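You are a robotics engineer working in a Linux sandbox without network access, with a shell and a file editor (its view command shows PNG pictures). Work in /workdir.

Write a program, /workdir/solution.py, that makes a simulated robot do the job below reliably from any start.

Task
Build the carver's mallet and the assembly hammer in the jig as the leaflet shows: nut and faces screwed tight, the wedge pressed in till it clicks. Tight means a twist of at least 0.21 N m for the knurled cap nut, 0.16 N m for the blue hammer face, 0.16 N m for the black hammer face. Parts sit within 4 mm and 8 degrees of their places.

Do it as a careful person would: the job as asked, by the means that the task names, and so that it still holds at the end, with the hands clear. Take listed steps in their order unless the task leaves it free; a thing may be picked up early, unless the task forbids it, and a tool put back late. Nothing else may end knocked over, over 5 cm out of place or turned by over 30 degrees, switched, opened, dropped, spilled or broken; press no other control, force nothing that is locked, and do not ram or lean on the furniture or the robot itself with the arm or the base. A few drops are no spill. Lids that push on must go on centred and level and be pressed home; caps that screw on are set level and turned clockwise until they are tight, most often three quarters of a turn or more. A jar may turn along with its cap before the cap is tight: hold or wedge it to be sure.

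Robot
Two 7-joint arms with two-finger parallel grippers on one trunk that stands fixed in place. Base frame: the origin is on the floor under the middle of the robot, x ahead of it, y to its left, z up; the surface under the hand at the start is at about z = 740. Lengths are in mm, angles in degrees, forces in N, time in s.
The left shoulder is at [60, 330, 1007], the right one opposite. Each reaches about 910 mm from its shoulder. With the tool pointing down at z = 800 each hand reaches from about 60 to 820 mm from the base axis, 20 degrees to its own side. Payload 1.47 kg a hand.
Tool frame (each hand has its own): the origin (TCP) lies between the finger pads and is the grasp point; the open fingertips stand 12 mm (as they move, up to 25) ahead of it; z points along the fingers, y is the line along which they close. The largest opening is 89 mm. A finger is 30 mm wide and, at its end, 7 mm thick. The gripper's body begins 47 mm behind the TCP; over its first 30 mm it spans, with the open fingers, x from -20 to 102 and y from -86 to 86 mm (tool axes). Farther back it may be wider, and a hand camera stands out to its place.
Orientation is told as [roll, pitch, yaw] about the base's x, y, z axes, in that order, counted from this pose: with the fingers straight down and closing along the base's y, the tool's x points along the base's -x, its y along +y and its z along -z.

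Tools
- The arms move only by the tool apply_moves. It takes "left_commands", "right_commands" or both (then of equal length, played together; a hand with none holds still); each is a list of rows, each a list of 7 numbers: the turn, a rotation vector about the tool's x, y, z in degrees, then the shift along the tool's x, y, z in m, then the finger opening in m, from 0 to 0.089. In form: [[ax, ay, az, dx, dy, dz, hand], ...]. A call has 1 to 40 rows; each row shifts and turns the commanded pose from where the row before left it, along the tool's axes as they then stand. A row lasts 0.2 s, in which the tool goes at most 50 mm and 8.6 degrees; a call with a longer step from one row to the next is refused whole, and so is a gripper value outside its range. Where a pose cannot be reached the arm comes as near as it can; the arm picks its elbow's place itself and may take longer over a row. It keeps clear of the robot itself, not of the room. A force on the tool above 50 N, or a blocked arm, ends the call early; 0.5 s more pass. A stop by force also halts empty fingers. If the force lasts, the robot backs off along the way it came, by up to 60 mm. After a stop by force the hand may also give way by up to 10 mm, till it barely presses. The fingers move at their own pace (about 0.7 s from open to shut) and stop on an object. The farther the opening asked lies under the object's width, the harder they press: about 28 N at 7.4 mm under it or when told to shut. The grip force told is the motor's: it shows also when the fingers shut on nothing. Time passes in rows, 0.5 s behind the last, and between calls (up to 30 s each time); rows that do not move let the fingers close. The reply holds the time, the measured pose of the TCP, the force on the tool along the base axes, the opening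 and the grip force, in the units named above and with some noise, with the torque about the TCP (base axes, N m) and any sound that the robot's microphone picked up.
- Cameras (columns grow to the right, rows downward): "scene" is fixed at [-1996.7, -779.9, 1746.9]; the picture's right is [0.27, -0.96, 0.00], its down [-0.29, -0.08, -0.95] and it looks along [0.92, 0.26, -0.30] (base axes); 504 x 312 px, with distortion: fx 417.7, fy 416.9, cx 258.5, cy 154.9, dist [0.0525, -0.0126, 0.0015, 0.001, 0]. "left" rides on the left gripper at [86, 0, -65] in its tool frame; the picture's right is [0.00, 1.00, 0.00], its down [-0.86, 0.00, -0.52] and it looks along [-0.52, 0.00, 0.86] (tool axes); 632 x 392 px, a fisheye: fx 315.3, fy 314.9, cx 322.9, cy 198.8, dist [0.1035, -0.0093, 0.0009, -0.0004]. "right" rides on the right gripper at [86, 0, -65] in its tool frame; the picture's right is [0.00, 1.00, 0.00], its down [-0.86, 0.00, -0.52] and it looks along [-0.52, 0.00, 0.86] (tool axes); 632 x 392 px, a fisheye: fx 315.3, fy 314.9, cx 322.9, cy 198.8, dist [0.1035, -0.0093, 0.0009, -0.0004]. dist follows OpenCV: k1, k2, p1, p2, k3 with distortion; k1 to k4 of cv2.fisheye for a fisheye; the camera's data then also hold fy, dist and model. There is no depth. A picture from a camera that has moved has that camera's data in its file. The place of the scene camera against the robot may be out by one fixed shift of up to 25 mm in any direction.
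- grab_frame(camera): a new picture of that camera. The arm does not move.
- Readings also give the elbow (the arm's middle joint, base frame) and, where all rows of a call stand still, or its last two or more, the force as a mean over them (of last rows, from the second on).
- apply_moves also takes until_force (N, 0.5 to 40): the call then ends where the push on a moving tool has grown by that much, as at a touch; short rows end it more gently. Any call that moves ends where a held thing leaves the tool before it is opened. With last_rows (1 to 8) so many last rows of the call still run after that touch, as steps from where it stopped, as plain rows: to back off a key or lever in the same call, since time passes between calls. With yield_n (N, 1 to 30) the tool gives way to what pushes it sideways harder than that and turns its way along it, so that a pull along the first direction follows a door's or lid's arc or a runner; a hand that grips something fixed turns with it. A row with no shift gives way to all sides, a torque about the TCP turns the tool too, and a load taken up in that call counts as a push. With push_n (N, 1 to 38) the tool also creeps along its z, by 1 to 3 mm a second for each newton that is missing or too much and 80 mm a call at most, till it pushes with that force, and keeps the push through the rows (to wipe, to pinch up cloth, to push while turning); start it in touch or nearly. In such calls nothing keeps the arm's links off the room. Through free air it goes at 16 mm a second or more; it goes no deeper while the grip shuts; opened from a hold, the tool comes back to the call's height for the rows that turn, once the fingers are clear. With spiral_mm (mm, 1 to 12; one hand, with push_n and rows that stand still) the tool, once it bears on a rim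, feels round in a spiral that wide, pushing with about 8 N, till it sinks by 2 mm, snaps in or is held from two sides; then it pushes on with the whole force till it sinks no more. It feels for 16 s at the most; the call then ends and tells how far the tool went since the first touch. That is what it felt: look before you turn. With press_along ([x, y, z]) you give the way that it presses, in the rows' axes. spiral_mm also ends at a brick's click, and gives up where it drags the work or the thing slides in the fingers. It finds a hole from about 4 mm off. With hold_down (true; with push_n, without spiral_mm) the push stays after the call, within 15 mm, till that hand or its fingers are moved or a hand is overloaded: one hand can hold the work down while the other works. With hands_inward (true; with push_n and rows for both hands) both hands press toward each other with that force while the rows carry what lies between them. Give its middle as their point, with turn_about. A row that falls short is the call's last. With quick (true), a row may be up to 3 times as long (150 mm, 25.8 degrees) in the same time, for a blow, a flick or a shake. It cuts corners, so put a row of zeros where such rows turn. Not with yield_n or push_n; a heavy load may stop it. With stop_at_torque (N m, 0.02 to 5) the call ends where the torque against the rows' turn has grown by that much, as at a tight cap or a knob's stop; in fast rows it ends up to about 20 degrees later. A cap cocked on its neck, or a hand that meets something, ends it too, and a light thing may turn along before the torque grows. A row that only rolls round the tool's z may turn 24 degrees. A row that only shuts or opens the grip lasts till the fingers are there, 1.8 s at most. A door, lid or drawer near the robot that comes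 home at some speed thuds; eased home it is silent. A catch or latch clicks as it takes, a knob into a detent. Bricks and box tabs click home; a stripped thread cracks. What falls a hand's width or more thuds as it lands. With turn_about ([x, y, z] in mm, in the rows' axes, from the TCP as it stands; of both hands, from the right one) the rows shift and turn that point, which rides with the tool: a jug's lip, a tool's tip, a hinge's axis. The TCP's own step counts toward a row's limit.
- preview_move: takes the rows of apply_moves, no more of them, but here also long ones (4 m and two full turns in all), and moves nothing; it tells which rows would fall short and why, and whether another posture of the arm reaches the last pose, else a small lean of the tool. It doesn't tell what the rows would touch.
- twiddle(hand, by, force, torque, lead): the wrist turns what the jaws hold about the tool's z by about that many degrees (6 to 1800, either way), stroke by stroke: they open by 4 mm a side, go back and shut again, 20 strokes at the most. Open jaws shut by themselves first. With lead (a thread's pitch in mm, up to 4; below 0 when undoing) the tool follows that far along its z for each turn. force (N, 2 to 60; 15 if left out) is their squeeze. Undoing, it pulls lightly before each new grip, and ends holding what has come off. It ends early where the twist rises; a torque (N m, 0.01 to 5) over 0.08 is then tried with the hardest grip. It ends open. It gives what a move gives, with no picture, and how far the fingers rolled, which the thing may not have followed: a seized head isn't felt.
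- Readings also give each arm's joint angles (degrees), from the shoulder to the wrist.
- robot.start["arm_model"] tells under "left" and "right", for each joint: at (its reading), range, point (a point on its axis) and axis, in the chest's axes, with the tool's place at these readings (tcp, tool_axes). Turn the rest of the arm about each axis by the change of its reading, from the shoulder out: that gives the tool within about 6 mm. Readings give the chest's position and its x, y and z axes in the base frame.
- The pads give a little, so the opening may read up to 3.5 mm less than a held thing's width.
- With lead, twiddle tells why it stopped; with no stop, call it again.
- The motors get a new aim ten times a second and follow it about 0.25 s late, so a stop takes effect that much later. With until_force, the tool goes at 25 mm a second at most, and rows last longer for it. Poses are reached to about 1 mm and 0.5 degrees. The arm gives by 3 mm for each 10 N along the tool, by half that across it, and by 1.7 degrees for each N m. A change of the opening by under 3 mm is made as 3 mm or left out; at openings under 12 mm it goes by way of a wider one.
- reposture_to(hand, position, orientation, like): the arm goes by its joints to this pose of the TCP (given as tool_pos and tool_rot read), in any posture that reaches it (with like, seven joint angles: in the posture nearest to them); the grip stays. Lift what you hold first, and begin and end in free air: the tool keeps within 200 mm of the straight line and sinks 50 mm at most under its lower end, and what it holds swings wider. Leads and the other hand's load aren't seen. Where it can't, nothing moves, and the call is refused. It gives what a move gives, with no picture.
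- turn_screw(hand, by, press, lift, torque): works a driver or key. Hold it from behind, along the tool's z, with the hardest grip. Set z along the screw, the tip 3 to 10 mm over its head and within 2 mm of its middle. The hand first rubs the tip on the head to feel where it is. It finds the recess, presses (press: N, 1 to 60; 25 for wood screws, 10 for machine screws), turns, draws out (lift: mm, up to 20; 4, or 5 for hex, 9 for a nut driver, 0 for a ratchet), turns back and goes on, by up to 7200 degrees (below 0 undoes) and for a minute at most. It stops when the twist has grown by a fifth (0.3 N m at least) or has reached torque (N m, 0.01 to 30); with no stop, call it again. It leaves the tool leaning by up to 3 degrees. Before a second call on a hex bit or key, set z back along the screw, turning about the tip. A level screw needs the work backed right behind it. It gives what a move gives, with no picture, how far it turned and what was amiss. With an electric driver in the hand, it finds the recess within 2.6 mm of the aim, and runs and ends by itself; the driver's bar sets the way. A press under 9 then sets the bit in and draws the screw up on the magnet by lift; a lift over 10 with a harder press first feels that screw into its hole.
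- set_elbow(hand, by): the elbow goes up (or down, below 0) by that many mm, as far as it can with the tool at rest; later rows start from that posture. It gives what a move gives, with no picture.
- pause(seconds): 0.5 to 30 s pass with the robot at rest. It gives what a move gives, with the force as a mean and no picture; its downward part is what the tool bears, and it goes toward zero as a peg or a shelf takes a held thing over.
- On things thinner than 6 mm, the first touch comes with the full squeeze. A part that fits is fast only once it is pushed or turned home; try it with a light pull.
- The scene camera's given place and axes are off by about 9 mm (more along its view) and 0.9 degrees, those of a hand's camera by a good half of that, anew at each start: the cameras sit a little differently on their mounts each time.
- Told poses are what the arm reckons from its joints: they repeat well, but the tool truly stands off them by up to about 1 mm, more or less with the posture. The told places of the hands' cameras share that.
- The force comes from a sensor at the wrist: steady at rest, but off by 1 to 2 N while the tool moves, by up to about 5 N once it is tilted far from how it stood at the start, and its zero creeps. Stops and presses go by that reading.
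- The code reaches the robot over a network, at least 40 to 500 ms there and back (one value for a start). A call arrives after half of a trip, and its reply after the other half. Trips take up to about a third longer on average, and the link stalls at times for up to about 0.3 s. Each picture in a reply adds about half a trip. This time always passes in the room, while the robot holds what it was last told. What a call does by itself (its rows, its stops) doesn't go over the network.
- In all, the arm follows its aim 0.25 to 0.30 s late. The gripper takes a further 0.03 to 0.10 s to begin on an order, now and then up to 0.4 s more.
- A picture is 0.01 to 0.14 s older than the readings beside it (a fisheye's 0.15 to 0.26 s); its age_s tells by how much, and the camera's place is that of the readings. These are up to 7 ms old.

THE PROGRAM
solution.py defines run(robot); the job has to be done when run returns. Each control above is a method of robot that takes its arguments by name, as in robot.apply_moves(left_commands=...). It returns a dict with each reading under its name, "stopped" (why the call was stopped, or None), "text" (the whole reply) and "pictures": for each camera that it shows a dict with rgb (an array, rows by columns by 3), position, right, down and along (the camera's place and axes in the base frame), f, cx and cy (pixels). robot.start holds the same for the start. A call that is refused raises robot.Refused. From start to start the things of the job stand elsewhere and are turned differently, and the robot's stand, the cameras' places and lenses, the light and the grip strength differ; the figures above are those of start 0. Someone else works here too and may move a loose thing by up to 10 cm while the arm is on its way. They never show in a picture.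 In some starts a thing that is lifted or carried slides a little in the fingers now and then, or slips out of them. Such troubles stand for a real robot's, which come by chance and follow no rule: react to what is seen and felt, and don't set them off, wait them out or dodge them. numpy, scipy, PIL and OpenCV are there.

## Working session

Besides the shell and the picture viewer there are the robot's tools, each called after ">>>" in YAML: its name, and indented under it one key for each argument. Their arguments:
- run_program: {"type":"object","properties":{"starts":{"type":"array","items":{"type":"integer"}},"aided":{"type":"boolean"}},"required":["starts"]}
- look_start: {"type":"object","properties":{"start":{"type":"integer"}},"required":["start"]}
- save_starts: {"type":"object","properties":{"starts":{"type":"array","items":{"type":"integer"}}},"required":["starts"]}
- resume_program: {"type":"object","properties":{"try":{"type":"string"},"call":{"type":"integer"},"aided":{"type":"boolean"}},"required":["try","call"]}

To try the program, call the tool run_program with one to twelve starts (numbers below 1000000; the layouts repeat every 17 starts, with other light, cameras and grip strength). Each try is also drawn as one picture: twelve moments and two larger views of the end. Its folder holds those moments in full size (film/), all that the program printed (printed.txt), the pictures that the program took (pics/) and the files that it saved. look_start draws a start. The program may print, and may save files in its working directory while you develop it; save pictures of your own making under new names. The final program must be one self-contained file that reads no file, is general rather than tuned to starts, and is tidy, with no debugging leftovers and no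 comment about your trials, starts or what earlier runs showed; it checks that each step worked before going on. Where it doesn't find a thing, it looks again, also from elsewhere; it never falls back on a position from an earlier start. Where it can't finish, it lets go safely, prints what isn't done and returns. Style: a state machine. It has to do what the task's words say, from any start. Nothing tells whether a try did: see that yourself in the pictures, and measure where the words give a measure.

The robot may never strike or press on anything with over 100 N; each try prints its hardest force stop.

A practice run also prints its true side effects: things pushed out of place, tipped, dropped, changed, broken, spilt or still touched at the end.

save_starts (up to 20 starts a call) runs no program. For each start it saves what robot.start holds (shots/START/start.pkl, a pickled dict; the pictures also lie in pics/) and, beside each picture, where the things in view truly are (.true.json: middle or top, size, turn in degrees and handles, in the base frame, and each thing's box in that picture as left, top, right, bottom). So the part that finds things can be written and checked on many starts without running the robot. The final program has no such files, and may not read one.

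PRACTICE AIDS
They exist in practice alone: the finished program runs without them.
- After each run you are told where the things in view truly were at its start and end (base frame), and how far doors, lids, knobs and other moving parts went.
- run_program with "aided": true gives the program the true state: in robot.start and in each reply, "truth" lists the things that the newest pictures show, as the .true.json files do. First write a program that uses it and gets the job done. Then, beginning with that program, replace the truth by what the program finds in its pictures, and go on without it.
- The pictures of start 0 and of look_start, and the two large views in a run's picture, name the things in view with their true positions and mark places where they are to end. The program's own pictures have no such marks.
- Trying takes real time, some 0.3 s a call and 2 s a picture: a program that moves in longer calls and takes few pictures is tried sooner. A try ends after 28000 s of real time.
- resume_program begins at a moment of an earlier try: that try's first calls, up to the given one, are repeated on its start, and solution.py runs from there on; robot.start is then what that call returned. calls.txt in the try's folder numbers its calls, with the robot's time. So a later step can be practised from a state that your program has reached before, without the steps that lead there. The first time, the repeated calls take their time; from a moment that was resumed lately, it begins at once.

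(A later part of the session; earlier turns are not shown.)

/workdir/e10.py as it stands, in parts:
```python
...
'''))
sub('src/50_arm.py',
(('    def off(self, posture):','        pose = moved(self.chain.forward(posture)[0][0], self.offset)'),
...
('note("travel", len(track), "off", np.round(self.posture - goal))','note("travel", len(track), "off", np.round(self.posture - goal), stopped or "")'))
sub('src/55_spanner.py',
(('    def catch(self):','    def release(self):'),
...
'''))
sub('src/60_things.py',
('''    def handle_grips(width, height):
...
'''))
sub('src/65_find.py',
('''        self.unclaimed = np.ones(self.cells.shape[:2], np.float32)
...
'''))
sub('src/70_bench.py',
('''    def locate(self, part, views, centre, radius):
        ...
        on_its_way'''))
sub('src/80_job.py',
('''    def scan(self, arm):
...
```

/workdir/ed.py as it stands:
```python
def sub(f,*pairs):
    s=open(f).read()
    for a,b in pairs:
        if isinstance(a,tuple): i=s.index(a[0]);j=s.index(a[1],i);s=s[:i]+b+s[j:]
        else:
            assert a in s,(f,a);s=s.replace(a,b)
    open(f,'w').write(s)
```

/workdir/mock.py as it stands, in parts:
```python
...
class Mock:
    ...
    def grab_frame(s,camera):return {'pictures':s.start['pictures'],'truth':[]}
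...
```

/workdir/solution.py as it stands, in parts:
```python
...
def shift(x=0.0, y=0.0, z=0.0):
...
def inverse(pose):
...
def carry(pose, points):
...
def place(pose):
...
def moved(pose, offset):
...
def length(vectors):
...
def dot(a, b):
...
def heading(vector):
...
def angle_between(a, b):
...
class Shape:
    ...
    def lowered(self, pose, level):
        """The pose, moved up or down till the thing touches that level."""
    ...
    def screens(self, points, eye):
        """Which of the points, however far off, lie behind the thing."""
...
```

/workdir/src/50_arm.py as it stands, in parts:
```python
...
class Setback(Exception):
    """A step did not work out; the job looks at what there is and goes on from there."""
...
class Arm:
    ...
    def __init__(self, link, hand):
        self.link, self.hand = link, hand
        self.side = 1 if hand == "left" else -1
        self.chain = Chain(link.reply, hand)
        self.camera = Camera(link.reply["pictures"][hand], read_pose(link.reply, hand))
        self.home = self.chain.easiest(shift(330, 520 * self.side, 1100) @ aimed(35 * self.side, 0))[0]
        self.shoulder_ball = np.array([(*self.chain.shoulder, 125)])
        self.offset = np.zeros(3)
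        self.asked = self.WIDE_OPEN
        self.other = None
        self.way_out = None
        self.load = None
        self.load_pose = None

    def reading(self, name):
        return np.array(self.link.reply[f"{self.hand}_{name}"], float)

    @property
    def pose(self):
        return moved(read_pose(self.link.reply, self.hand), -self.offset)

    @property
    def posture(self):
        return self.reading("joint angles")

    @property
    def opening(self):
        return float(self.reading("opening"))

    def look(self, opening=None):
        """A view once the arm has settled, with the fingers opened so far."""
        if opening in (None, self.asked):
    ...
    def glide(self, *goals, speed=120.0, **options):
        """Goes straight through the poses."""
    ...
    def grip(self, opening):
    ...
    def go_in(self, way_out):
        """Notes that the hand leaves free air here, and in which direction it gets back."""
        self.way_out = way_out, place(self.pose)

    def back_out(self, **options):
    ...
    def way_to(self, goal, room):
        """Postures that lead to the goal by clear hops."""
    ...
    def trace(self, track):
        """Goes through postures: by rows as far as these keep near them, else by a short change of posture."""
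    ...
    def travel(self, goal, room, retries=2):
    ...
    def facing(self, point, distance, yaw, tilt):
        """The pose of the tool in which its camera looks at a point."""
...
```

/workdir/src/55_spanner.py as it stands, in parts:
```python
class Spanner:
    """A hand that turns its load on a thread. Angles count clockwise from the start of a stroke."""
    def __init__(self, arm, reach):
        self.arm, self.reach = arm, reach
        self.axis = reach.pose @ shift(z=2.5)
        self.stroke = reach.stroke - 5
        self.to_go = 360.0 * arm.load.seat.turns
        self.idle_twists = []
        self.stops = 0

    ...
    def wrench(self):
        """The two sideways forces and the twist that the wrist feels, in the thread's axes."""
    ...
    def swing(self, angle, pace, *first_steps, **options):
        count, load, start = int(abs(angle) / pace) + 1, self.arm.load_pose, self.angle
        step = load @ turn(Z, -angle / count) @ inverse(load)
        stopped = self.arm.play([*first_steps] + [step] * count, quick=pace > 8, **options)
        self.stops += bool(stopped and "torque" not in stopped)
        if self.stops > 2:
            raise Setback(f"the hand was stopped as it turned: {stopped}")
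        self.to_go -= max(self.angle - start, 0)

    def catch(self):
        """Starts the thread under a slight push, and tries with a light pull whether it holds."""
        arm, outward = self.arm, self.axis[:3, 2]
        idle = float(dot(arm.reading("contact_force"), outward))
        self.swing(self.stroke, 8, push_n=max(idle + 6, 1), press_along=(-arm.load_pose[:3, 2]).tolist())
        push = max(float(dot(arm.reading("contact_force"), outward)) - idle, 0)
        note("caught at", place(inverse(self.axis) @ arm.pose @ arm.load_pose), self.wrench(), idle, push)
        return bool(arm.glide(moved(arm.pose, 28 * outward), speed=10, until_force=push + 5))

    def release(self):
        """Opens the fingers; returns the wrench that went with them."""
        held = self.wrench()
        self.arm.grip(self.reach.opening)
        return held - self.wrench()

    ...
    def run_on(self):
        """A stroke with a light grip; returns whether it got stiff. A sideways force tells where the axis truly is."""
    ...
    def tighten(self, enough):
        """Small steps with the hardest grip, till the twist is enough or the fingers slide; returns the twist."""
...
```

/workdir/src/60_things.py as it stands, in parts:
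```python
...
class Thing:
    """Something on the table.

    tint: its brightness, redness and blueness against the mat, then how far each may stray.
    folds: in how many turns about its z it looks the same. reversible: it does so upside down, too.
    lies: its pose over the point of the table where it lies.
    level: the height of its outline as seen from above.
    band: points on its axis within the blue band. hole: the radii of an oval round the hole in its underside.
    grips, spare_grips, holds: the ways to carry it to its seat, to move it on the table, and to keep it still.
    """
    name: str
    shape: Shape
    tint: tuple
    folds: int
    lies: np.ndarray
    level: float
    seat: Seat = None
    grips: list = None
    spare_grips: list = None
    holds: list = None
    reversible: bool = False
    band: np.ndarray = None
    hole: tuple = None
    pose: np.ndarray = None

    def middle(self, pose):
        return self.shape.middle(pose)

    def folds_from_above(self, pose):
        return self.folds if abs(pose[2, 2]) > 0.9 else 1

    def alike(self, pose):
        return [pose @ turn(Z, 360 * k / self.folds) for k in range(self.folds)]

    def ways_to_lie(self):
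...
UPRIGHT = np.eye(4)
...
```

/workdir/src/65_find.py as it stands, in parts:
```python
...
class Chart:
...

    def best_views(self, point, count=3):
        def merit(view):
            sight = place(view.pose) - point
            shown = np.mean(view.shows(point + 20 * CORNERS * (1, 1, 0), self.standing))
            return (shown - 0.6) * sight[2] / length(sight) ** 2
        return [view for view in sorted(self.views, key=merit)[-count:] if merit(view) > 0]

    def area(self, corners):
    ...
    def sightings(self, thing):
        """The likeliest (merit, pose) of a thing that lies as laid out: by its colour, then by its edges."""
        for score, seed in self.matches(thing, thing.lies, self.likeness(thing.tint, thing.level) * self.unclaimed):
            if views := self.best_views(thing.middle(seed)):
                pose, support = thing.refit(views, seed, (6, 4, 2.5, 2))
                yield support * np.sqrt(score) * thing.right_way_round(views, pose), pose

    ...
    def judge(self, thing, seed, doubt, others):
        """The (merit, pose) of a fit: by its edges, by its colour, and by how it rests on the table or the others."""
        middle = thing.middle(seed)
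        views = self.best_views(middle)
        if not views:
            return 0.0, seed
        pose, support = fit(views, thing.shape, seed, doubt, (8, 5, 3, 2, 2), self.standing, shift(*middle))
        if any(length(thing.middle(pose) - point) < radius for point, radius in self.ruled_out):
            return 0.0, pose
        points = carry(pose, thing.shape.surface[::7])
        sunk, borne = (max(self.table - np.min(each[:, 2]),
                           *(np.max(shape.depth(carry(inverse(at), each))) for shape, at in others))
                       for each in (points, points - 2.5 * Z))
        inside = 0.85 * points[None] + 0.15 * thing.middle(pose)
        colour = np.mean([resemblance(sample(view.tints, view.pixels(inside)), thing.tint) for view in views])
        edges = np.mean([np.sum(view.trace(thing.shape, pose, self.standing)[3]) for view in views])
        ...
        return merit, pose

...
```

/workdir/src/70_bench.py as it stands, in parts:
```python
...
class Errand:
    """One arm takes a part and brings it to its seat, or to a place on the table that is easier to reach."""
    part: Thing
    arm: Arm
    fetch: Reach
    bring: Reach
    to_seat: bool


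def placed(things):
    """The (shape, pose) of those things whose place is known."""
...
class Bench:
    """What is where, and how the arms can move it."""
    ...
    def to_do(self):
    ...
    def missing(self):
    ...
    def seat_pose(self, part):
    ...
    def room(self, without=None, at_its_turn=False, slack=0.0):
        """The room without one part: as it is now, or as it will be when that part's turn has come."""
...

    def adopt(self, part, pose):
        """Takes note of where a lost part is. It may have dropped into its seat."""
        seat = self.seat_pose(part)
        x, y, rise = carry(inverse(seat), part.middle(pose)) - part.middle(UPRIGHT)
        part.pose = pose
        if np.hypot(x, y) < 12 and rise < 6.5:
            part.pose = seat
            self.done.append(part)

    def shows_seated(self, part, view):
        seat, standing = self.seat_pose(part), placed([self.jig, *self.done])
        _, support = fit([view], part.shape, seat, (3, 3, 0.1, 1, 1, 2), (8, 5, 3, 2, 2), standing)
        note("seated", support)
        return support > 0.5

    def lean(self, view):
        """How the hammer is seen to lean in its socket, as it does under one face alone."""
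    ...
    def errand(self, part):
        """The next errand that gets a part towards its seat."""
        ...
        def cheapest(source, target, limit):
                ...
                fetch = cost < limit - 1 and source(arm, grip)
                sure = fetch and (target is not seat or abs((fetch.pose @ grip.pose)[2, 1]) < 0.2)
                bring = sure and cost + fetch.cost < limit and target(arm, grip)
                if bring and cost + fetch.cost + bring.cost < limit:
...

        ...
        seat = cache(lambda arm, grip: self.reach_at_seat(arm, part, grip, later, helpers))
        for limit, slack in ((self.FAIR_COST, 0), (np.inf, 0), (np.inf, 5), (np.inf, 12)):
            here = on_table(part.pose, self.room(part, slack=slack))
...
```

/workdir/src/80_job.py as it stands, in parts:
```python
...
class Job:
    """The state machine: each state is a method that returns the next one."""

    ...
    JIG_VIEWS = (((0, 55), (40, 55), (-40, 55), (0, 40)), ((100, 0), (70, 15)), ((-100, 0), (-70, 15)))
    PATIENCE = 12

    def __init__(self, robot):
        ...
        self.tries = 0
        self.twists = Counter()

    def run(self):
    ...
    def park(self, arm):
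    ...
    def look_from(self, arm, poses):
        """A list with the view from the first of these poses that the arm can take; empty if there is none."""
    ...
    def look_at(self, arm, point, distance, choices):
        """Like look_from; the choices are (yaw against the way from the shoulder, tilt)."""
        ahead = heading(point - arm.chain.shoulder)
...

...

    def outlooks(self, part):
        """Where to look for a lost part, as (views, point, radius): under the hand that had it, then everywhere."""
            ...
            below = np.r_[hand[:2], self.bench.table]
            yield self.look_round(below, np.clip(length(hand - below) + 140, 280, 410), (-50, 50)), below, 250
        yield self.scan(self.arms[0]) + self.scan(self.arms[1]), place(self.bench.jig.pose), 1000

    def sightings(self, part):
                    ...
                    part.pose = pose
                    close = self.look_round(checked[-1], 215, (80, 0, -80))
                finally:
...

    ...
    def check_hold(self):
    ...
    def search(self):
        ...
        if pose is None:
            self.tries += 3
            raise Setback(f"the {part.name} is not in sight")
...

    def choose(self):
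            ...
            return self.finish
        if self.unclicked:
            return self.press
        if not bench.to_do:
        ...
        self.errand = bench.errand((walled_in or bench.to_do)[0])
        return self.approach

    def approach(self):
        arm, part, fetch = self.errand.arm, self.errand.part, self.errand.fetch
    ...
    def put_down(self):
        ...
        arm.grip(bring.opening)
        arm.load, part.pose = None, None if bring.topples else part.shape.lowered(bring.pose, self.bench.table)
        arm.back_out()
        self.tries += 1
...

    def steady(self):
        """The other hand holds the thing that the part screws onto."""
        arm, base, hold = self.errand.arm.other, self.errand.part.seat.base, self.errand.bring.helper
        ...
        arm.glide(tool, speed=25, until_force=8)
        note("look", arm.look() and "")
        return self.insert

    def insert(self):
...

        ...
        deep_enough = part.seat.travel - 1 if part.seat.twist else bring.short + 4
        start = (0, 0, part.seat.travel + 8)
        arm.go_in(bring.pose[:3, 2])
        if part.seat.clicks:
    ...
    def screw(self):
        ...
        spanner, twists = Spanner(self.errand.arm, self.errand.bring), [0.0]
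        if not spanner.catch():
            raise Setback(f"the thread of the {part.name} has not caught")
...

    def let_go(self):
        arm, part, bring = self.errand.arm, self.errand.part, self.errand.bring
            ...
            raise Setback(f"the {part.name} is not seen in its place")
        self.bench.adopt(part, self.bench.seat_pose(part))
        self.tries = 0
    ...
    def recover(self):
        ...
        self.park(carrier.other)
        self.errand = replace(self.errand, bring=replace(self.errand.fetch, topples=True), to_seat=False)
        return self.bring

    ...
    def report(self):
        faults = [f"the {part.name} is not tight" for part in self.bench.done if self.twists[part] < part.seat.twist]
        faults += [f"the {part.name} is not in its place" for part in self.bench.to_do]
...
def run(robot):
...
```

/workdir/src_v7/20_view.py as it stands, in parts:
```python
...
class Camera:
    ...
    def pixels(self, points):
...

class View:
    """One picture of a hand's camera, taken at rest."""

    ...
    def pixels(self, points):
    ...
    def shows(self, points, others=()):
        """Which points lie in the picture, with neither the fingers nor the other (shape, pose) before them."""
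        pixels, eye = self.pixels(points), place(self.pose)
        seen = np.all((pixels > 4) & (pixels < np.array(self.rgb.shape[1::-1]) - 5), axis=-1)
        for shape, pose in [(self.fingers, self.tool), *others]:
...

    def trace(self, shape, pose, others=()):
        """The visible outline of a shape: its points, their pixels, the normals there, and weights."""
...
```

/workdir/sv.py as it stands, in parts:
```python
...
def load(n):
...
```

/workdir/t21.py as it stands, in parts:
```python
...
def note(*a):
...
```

View /workdir/v/a.png

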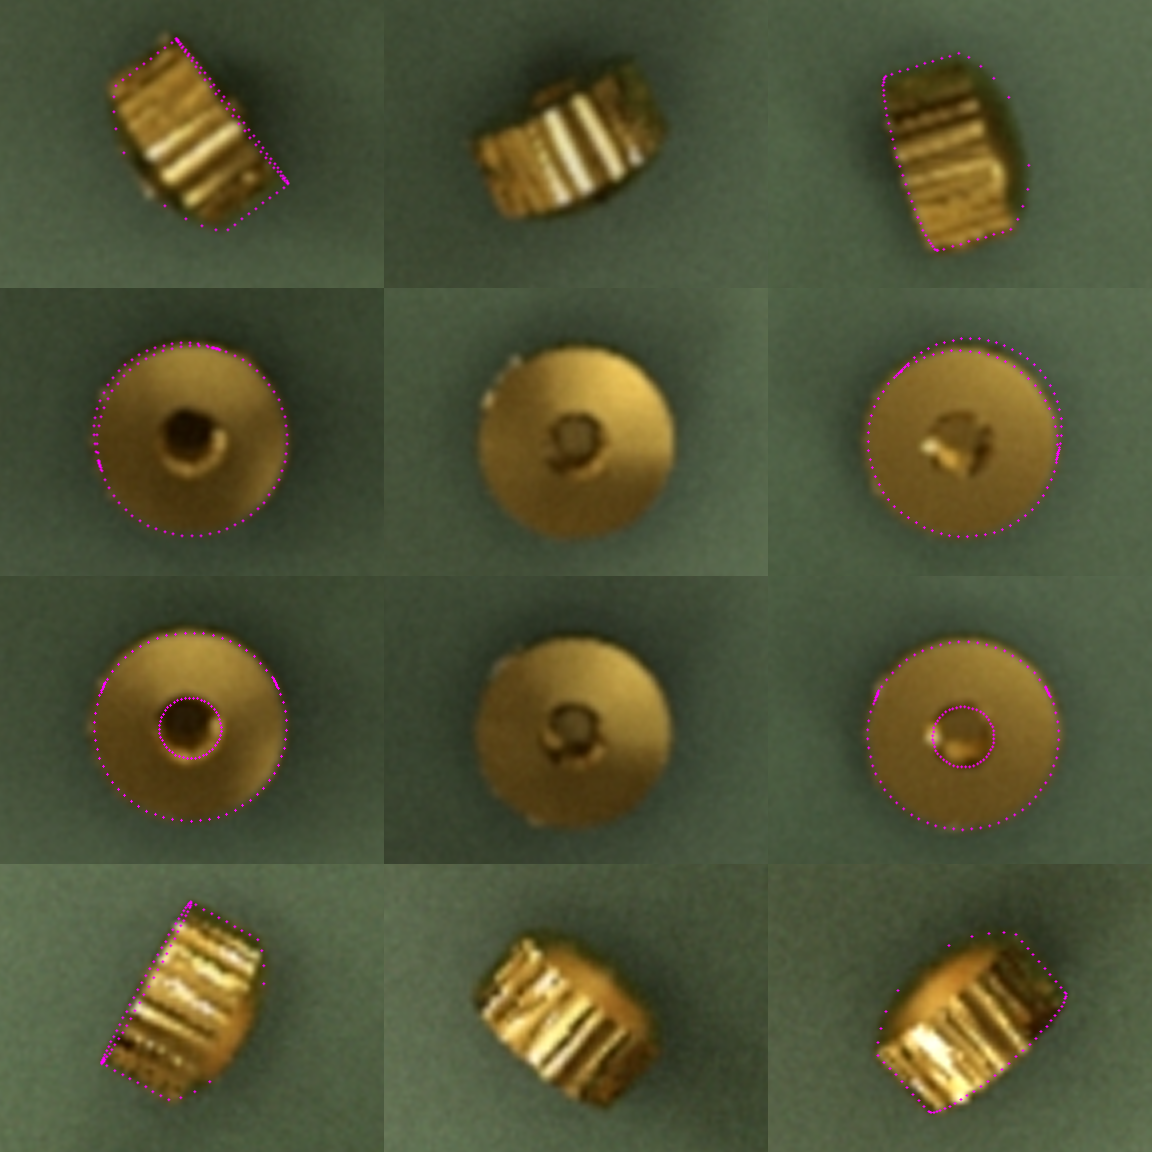

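```bash
cd /workdir && cat x_drop.py dv.py | cut -c1-330
```

```text
RS = {}
TN={'mallet handle':'round mallet handle','hammer handle':'oval hammer handle','cap nut':'knurled cap nut','collar':'oval steel collar','hammer head':'banded hammer head','wedge':'red wedge','black face':'black hammer face','blue face':'blue hammer face'}
tn=lambda k:TN.get(k,k.replace(' ring',' head ring'))
old_bring = Job.bring
def x_bring(self):
    e, b, spy = self.errand, self.bench, self.link.robot; arm, part = e.arm, e.part
    if not RS: RS['r'] = np.random.default_rng(int(abs(spy.start['left_tool_pos'][0]) * 10)); RS['h'] = RS['r'].random() < .4
    R = RS['r']
    if 'handle' in part.name and not RS['h']: return old_bring(self)
    u = R.random(); mode = 'lift' if u < .35 else 'carry'
    if mode == 'lift':
        d = unit(arm.pose[:3, 0] * (1, 1, 0)); p = arm.pose; g = moved(p, R.uniform(25, 48) * d); s = inverse(p) @ g
        if b.room().clearance(carry_balls(moved(p, 100 * d), hand_balls(80)))[0] < 10 or arm.chain.follow(arm.posture, moved(p, 100 * d)) is None or b.room().clearance(arm.arm_balls(arm.chain.follow(arm.posture, moved(p, 100 * d))))[0] < 10: mode = 'carry'
        else:
            arm.asked = e.fetch.grip.width + 12; arm.play([s, s])
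    if mode == 'carry':
        w = [arm.posture, *arm.way_to(e.bring.posture, b.room())]
        q = np.concatenate([np.linspace(x, y, int(abs(x - y).max() / 5) + 2)[1:] for x, y in itertools.pairwise(w)])
        arm.trace(q[:max(1, int(len(q) * R.uniform(0.1, 1.1)))]); arm.grip(e.fetch.grip.width + 12)
    note('DROP', part.name, mode, place(arm.pose)); arm.load = None; self.link.call('pause', seconds=2)
    spy.tag = ('search', part.name, mode, tuple(place(arm.pose)), tuple(part.middle(e.fetch.pose)))
    below = np.r_[place(arm.pose)[:2], b.table]
    t = next((t for t in spy.robot.grab_frame(camera='scene')['truth'] if t['name'] == tn(part.name)), None); CALLS[0] += 1
    try:
        for yaw in (-50, 50): self.look_at(arm, below, 280, [(s * yaw, tilt) for s in (1, 0.4, 2, 3) for tilt in (20, 40, 0)])
        t = next((t for v in VIEWS[-2:] for t in v['truth'] if t['name'] == tn(part.name)), t)
        note('TRUTH', part.name, t)
        if t and t['centre'][2] > 735:
            spy.tag = ('close',) + spy.tag[1:]
            for yaw in (80, 0, -80): self.look_at(arm, np.array(t['centre'], float), 215, [(yaw + s, tilt) for tilt in (20, 0, 40) for s in (0, 30, -30)])
    except Setback as s: note('X', s)
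    if t:
        s = Shape(); h = 25 if 'handle' not in part.name else 60; s.add_box((-h, -h, 0), (h, h, t['foot_top_z'][1] - 740), edges=False); b.rests.append((s, shift(*t['centre'][:2], 740)))
    part.pose = b.seat_pose(part); b.parts.remove(part); self.setbacks = 0
    return self.choose
Job.bring = x_bring
old_rec = Job.recover
def x_rec(self):
    if self.setbacks > 2 and self.bench.to_do and len(self.bench.bare):
        p = (self.bench.missing or self.bench.to_do)[0]; p.pose = self.bench.seat_pose(p); self.bench.parts.remove(p); self.setbacks = 0; note('SKIP', p.name)
    return old_rec(self)
Job.recover = x_rec
# views of a dev run
exec(open('sv.py').read())
def views(run):
    first,ST,VV=pickle.load(open(f'runs/{run}/dump.pkl','rb'));out=[]
    last=ST[max(ST)]
    cams={h:Camera(first['pictures'][h],read_pose(first,h)) for h in HANDS}
    for h,a in zip(HANDS,last['arms']):cams[h].correction=a[0]
    for d in VV:
        i=HANDS.index(d['hand']);v=View(cams[d['hand']],d['rgb'],moved(d['tool'],d['state']['arms'][i][1]-last['arms'][i][1]),d['opening']);v.raw=d['rgb'];v.d=d;v.tag=d['tag'];v.hand=d['hand'];v.call=d['call']
        v.truth={t['name']:t for t in d['truth'] or []};v.poses=d['state']['poses'];v.load_pose=d['state']['arms'][i][4];out.append(v)
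    return out
B=Bench([]);P={t.name:t for t in (B.jig,B.leaflet,B.block,*B.parts)}
def sheet(f,ims,n=3):
    ims=list(ims);save(f,[ims[k:k+n] for k in range(0,len(ims),n)])
def lab(im,t):
    im=np.ascontiguousarray(im);cv2.putText(im,str(t),(4,14),0,.45,(255,255,255),1,cv2.LINE_AA);return im
```

```bash
cd /workdir && cat > e11.py <<'E'
from ed import sub
sub('src/20_view.py',
('''class View:
''','''def unscreened(points, eye, things):
    """Which points have none of the (shape, pose) things between them and the eye."""
    seen = np.ones(len(points), bool)
    for shape, pose in things:
        back = inverse(pose)
        seen[seen] = ~shape.screens(carry(back, points[seen]), carry(back, eye))
    return seen


class View:
'''),
(('        pixels, eye = self.pixels(points), place(self.pose)\n','    def trace(self, shape'),
'''        pixels = self.pixels(points)
        seen = np.all((pixels > 4) & (pixels < np.array(self.rgb.shape[1::-1]) - 5), axis=-1)
        seen[seen] = unscreened(points[seen], place(self.pose), [(self.fingers, self.tool), *others])
        return seen

'''))
sub('src/50_arm.py',
('''        self.way_out = None
        self.load = None
''','''        self.way_out = None
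        self.idle_force = np.zeros(3)
        self.load = None
'''),
('''        """Notes that the hand leaves free air here, and in which direction it gets back."""
        self.way_out = way_out, place(self.pose)
''','''        """Notes that the hand leaves free air here, what it feels here, and in which direction it gets back."""
        self.way_out = way_out, place(self.pose)
        self.idle_force = self.reading("contact_force")
'''))
sub('src/55_spanner.py',
('''        self.to_go = 360.0 * arm.load.seat.turns
''',''),
('''    @property
    def angle(self):
''','''    @property
    def to_go(self):
        return 360 * self.arm.load.seat.turns - self.arm.load.turned

    @property
    def angle(self):
'''),
('self.to_go -= max(self.angle - start, 0)','self.arm.load.turned += max(self.angle - start, 0)'),
(('        idle = float(dot(arm.reading','    def release(self):'),
'''        push = max(float(dot(arm.idle_force, outward)) + 4.5, 1)
        self.swing(self.stroke, 8, push_n=push, press_along=(-arm.load_pose[:3, 2]).tolist())
        note("caught at", place(inverse(self.axis) @ arm.pose @ arm.load_pose), self.wrench(), push)
        stopped = arm.glide(moved(arm.pose, 32 * outward), speed=10, until_force=7)
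        return bool(stopped) or dot(arm.idle_force - arm.reading("contact_force"), outward) > 3

'''))
sub('src/60_things.py',
('''and to keep it still.
    """''','''and to keep it still.
    pose: where it is, if that is known. turned: how far it has been screwed on.
    """'''),
('''    pose: np.ndarray = None

    def middle''','''    pose: np.ndarray = None
    turned: float = 0.0

    def middle'''))
sub('src/65_find.py',
('''        views = self.best_views(middle)
''','''        views = self.best_views(middle, 5)
'''),
('''    def best_views(self, point, count=3):
''','''    def best_views(self, point, count):
'''),
('''        return [view for view in sorted(self.views, key=merit)[-count:] if merit(view) > 0]
''','''
        merits = np.array([merit(view) for view in self.views])
        return [self.views[k] for k in np.argsort(merits)[-count:] if merits[k] > max(0.3 * merits.max(), 0)]
'''),
('self.best_views(thing.middle(seed)):','self.best_views(thing.middle(seed), 3):'),
('points - 2.5 * Z','points - 2 * Z'))
sub('src/70_bench.py',
(('    def adopt(self, part, pose):','    def shows_seated'),
'''    def adopt(self, part, pose):
        """Takes note of where a lost part is. It may have dropped into its seat."""
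        part.pose = pose
        if self.is_at_seat(part) and not part.seat.twist:
            self.tick_off(part)

    def is_at_seat(self, part):
        off = inverse(self.seat_pose(part)) @ part.pose
        x, y, rise = part.middle(off) - part.middle(UPRIGHT)
        return np.hypot(x, y) < 12 and (rise < 20 and off[2, 2] > 0.9 if part.seat.twist else rise < 6.5)

    def tick_off(self, part):
        part.pose = self.seat_pose(part)
        self.done.append(part)

'''),
('''        for limit, slack in ((self.FAIR_COST, 0)''','''        if self.is_at_seat(part) and (errand := cheapest(seat, seat, np.inf)):
            return errand
        for limit, slack in ((self.FAIR_COST, 0)'''),
('''                sure = fetch and (target is not seat or abs((fetch.pose @ grip.pose)[2, 1]) < 0.2)
''','''                sure = fetch and (target is not seat or source is seat or abs((fetch.pose @ grip.pose)[2, 1]) < 0.2)
'''),
('''    """One arm takes a part and brings it to its seat, or to a place on the table that is easier to reach."""
''','''    """One arm takes a part and brings it to its seat, or to a place on the table that is easier to reach.

    For a part that is on its thread already, fetch and bring are one and the same.
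    """
'''))
sub('src/80_job.py',
('''    PATIENCE = 12
''','''    WIDE_VIEWS = ((-50, 20), (50, 20))
    CLOSE_VIEWS = ((95, 0), (0, 58), (0, 20), (0, 0), (-95, 0))
    PATIENCE = 20
'''),
('''        self.twists = Counter()
''',''),
(('        """Like look_from; the choices','    def outlooks'),
'''        """Like look_from; the choices are (yaw against the way from the shoulder, tilt). A clear sight goes first."""
        def hidden(pose):
            return not unscreened(point[None], place(pose @ arm.camera.mount), placed(self.bench.done))[0]

        ahead = heading(point - arm.chain.shoulder)
        poses = [arm.facing(point, distance, ahead + yaw, tilt) for yaw, tilt in choices]
        return self.look_from(arm, sorted(poses, key=hidden))

    def look_round(self, point, distance, sides):
        """Views of a point from about these (yaw, tilt), by the nearer hand if it can take most of them."""
        views, tilts = [], np.array([0, 20, 40, 58])
        for arm in sorted(self.arms, key=lambda arm: length(place(arm.pose) - point)):
            for yaw, tilt in sides if len(views) <= len(sides) / 2 else ():
                choices = [(yaw + by, each) for each in tilts[np.argsort(abs(tilts - tilt))] for by in (0, 30, -30)]
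                views += self.look_at(arm, point, distance, choices)
        return views

'''),
('''            yield self.look_round(below, np.clip(length(hand - below) + 140, 280, 410), (-50, 50)), below, 250
''','''            yield self.look_round(below, np.clip(length(hand - below) + 140, 280, 410), self.WIDE_VIEWS), below, 250
'''),
('215, (80, 0, -80))','215, self.CLOSE_VIEWS)'),
('self.tries += 3','self.tries += 5'),
('''        return self.approach

''','''        return self.come_back if self.errand.fetch is self.errand.bring else self.approach

'''),
('''        arm.load, part.pose = None, None if bring.topples else part.shape.lowered(bring.pose, self.bench.table)
''','''        turned_over = bring.topples or angle_between(self.errand.fetch.pose[2, :3], bring.pose[2, :3]) > 20
        arm.load, part.pose = None, None if turned_over else part.shape.lowered(bring.pose, self.bench.table)
'''),
('''    def steady(self):
''','''    def come_back(self):
        """Goes to a part that is on its thread but not yet tight."""
        arm, bring = self.errand.arm, self.errand.bring
        self.park(arm.other)
        arm.travel(bring.posture, self.bench.room())
        arm.grip(bring.opening)
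        return self.steady

    def steady(self):
'''),
('''        note("look", arm.look() and "")
        return self.insert
''','''        return self.insert if self.errand.arm.load else self.clasp

    def clasp(self):
        arm, part, bring = self.errand.arm, self.errand.part, self.errand.bring
        part.pose = None
        arm.go_in(bring.pose[:3, 2])
        if arm.glide(bring.pose @ shift(z=2.5) @ bring.grip.pose, speed=25, until_force=6):
            raise Setback(f"the fingers met something on the way to the {part.name}")
        arm.grip(bring.grip.width - 10)
        self.check_hold()
        arm.load, arm.load_pose = part, inverse(bring.grip.pose)
        return self.screw
'''),
('''        start = (0, 0, part.seat.travel + 8)
''','''        start, part.turned = (0, 0, part.seat.travel + 8), 0.0
'''),
(('        if not spanner.catch():','    def let_go'),
'''        if not part.turned and not spanner.catch():
            raise Setback(f"the thread of the {part.name} has not caught")
        spanner.release()
        part.pose = self.errand.bring.pose
        for _ in range(80):
            if len(twists) > 1 or spanner.run_on():
                twist = spanner.tighten(1.45 * seat.twist)
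                if twist > 0.6 * seat.twist and spanner.to_go < 300:
                    twists.append(twist)
            if max(twists) > 1.25 * seat.twist or len(twists) > 4 or spanner.to_go < -1500:
                break
        if max(twists) < seat.twist:
            raise Setback(f"the {part.name} has not come tight")
        return self.let_go

'''),
('''            note("look", arm.look() and "")
''',''),
('self.bench.adopt(part, self.bench.seat_pose(part))','self.bench.tick_off(part)'),
('''        self.errand = replace(self.errand, bring=replace(self.errand.fetch, topples=True), to_seat=False)
''','''        if self.errand.fetch is not self.errand.bring:
            self.errand = replace(self.errand, bring=replace(self.errand.fetch, topples=True), to_seat=False)
'''),
(('        faults = [f"the {part.name} is not tight"','        if self.unclicked:\n            faults'),
'''        faults = [f"the {part.name} is not {'screwed tight' if part.seat.twist else 'in its place'}"
                  for part in self.bench.to_do]
'''))
E
python3 e11.py && awk 'length>120{print FILENAME":"FNR": "length}' src/*.py
cat > x_drop2.py <<'E'

RS = {}
TN={'mallet handle':'round mallet handle','hammer handle':'oval hammer handle','cap nut':'knurled cap nut','collar':'oval steel collar','hammer head':'banded hammer head','wedge':'red wedge','black face':'black hammer face','blue face':'blue hammer face'}
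tn=lambda k:TN.get(k,k.replace(' ring',' head ring'))
def x_truth(job, part):
    CALLS[0] += 1
    return next((t for t in job.link.robot.robot.grab_frame(camera='scene')['truth'] if t['name'] == tn(part.name)), None)
def x_last(part, n=1):
    t = next((t for v in VIEWS[:-n - 1:-1] for t in v['truth'] if t['name'] == tn(part.name)), None)
    return t and (t['centre'], t['tilt'])
old_bring, old_choose, old_search, old_round, old_take = Job.bring, Job.choose, Job.search, Job.look_round, Job.take
def x_choose(self):
    b, spy = self.bench, self.link.robot
    if not RS:
        R = RS['r'] = np.random.default_rng(int(np.sum(spy.start['pictures']['left']['rgb'][::7, ::7]))); P = b.parts
        RS['n'] = {P[10]: 4, P[11]: 3, P[2]: 1, P[12]: 1, P[13]: 1, P[14]: 1, P[15]: 1, **{P[i]: 1 for i in R.choice(range(3, 10), 2, False)}}
        b.parts[2:] = b.parts[:1:-1]
    p = b.to_do[0] if b.to_do else None
    if p and 'handle' not in p.name and (p not in RS['n'] or self.tries > 9):
        if p in RS['n']: note('SKIP', p.name)
        self.tries = 0
        if p.pose is None: p.pose = b.seat_pose(p); b.parts.remove(p)
        else: b.done.append(p)
        return self.choose
    return old_choose(self)
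def x_search(self):
    p = self.bench.missing[0]; t = x_truth(self, p)
    if t and t['centre'][2] < 700: note('FLOOR', p.name); self.tries = 10; return self.choose
    try: s = old_search(self)
    except Setback: self.tries += 3; raise
    note('ADOPT', p.name, p.middle(p.pose), angle_between(p.pose[:3, 2], Z), 'TRUE', x_last(p, 30)); return s
def x_round(self, point, distance, sides):
    if len(sides) > 2:
        tag = self.link.robot.tag; self.link.robot.tag = ('search', tag[1], 'old'); old_round(self, point, distance, ((-80, 20), (80, 20))); self.link.robot.tag = ('search', tag[1], 'new')
    out = old_round(self, point, distance, sides); self.link.robot.tag = self.link.robot.tag[:2]; return out
def x_take(self):
    e = self.errand; p = e.part; note('TAKE', p.name, e.to_seat, p.middle(p.pose), angle_between(p.pose[:3, 2], Z), 'TRUE', x_last(p))
    if e.to_seat and RS['n'].get(p) == 0: self.bench.done.append(p); self.tries = 0; return self.choose
    return old_take(self)
def x_bring(self):
    e, b = self.errand, self.bench; arm, part = e.arm, e.part; R = RS['r']
    if not e.to_seat or part not in RS['n']: return old_bring(self)
    RS['n'][part] -= 1; self.tries = 0
    w = [arm.posture, *arm.way_to(e.bring.posture, b.room())]
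    q = np.concatenate([np.linspace(x, y, int(abs(x - y).max() / 5) + 2)[1:] for x, y in itertools.pairwise(w)])
    arm.trace(q[:max(1, int(len(q) * R.uniform(0.1, 0.8)))]); arm.grip(e.fetch.grip.width + 12)
    note('DROP', part.name, place(arm.pose)); arm.grip(e.fetch.grip.width - 10); self.check_hold()
    return old_bring(self)
Job.bring, Job.choose, Job.search, Job.look_round, Job.take = x_bring, x_choose, x_search, x_round, x_take
Bench.stays_in_reach = lambda self, part: True
E
cat > x_regrip.py <<'E'

RG = Counter()
old_run_on, old_catch = Spanner.run_on, Spanner.catch
def x_run_on(self):
    n = self.arm.load.name; RG[n] += 1
    if RG[n] == 2 and n != 'blue face': raise Setback('injected stop')
    return old_run_on(self)
def x_catch(self):
    r = old_catch(self); n = self.arm.load.name; RG[n, 0] += 1
    return r and not (RG[n, 0] == 1 and 'face' in n)
Spanner.run_on, Spanner.catch = x_run_on, x_catch
E
export OMP_NUM_THREADS=1; python3 tdet2.py 027_start77 027_start80 027_start85 027_start87; timeout 300 python3 t21.py "027_start84:cap nut:4" | head -1 | cut -c1-100;  timeout 500 python3 ttrav.py 5 2>&1 | tail -3 | cut -c1-300; python3 mk.py --with x_drop2.py; python3 -m pyflakes solution.py 2>&1 | head -5
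```

```text
[2.0, 2.0] 027_start77 10s {} [(0.54, 'brass disc'), (0.6, 'hammer handle')]
[2.0, 1.0] 027_start80 10s {} [(0.59, 'wedge'), (0.62, 'brass disc')]
[1.0, 1.0] 027_start85 8s {} [(0.58, 'wedge'), (0.59, 'brown ring')]
[2.0, 2.0] 027_start87 8s {} [(0.56, 'wedge'), (0.59, 'brass cone')]
027_start84:cap nut:4 0.6974824350913695 [339.71  59.43 755.23] 7.721710837013295 {'centre': [340.0,
5 36s slow 1.0 sim 475 {'rows': 1199, 'calls': 181, 'repost': 82, 'maxhop': 25} relay collar | cap n l25 6 s120 h60 | relay black face | black l0 7 s120 h0 | blue  r0 5 s200 h0
python3.13: No module named pyflakes
```

```bash
cd /workdir && python3 - <<'E'
from ed import sub
sub('src/70_bench.py',("np.hypot(x, y) < 12 and (rise < 20 and off[2, 2] > 0.9 if part.seat.twist else rise < 6.5)","np.hypot(x, y) < 12 and abs(off[2, 2]) > 0.9 and rise < (20 if part.seat.twist else 6.5)"))
open('x_drop2.py','a').write('Job.unclicked = None\n')
open('x_mix.py','w').write('\n_run = run\ndef run(robot):\n    k = int(np.sum(robot.start["pictures"]["left"]["rgb"][::7, ::7])) %% 4\n    print("regrip" if k == 0 else "drops"); globals()["print"] = lambda *a, file=None, **kw: file and __import__("builtins").print(*a, file=file, **kw)\n    exec(%r if k == 0 else %r, globals()); _run(robot)\n'%(open('x_regrip.py').read(),open('x_drop2.py').read()))
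E
python3 mk.py --with x_mix.py
```

```text
(no output)
```

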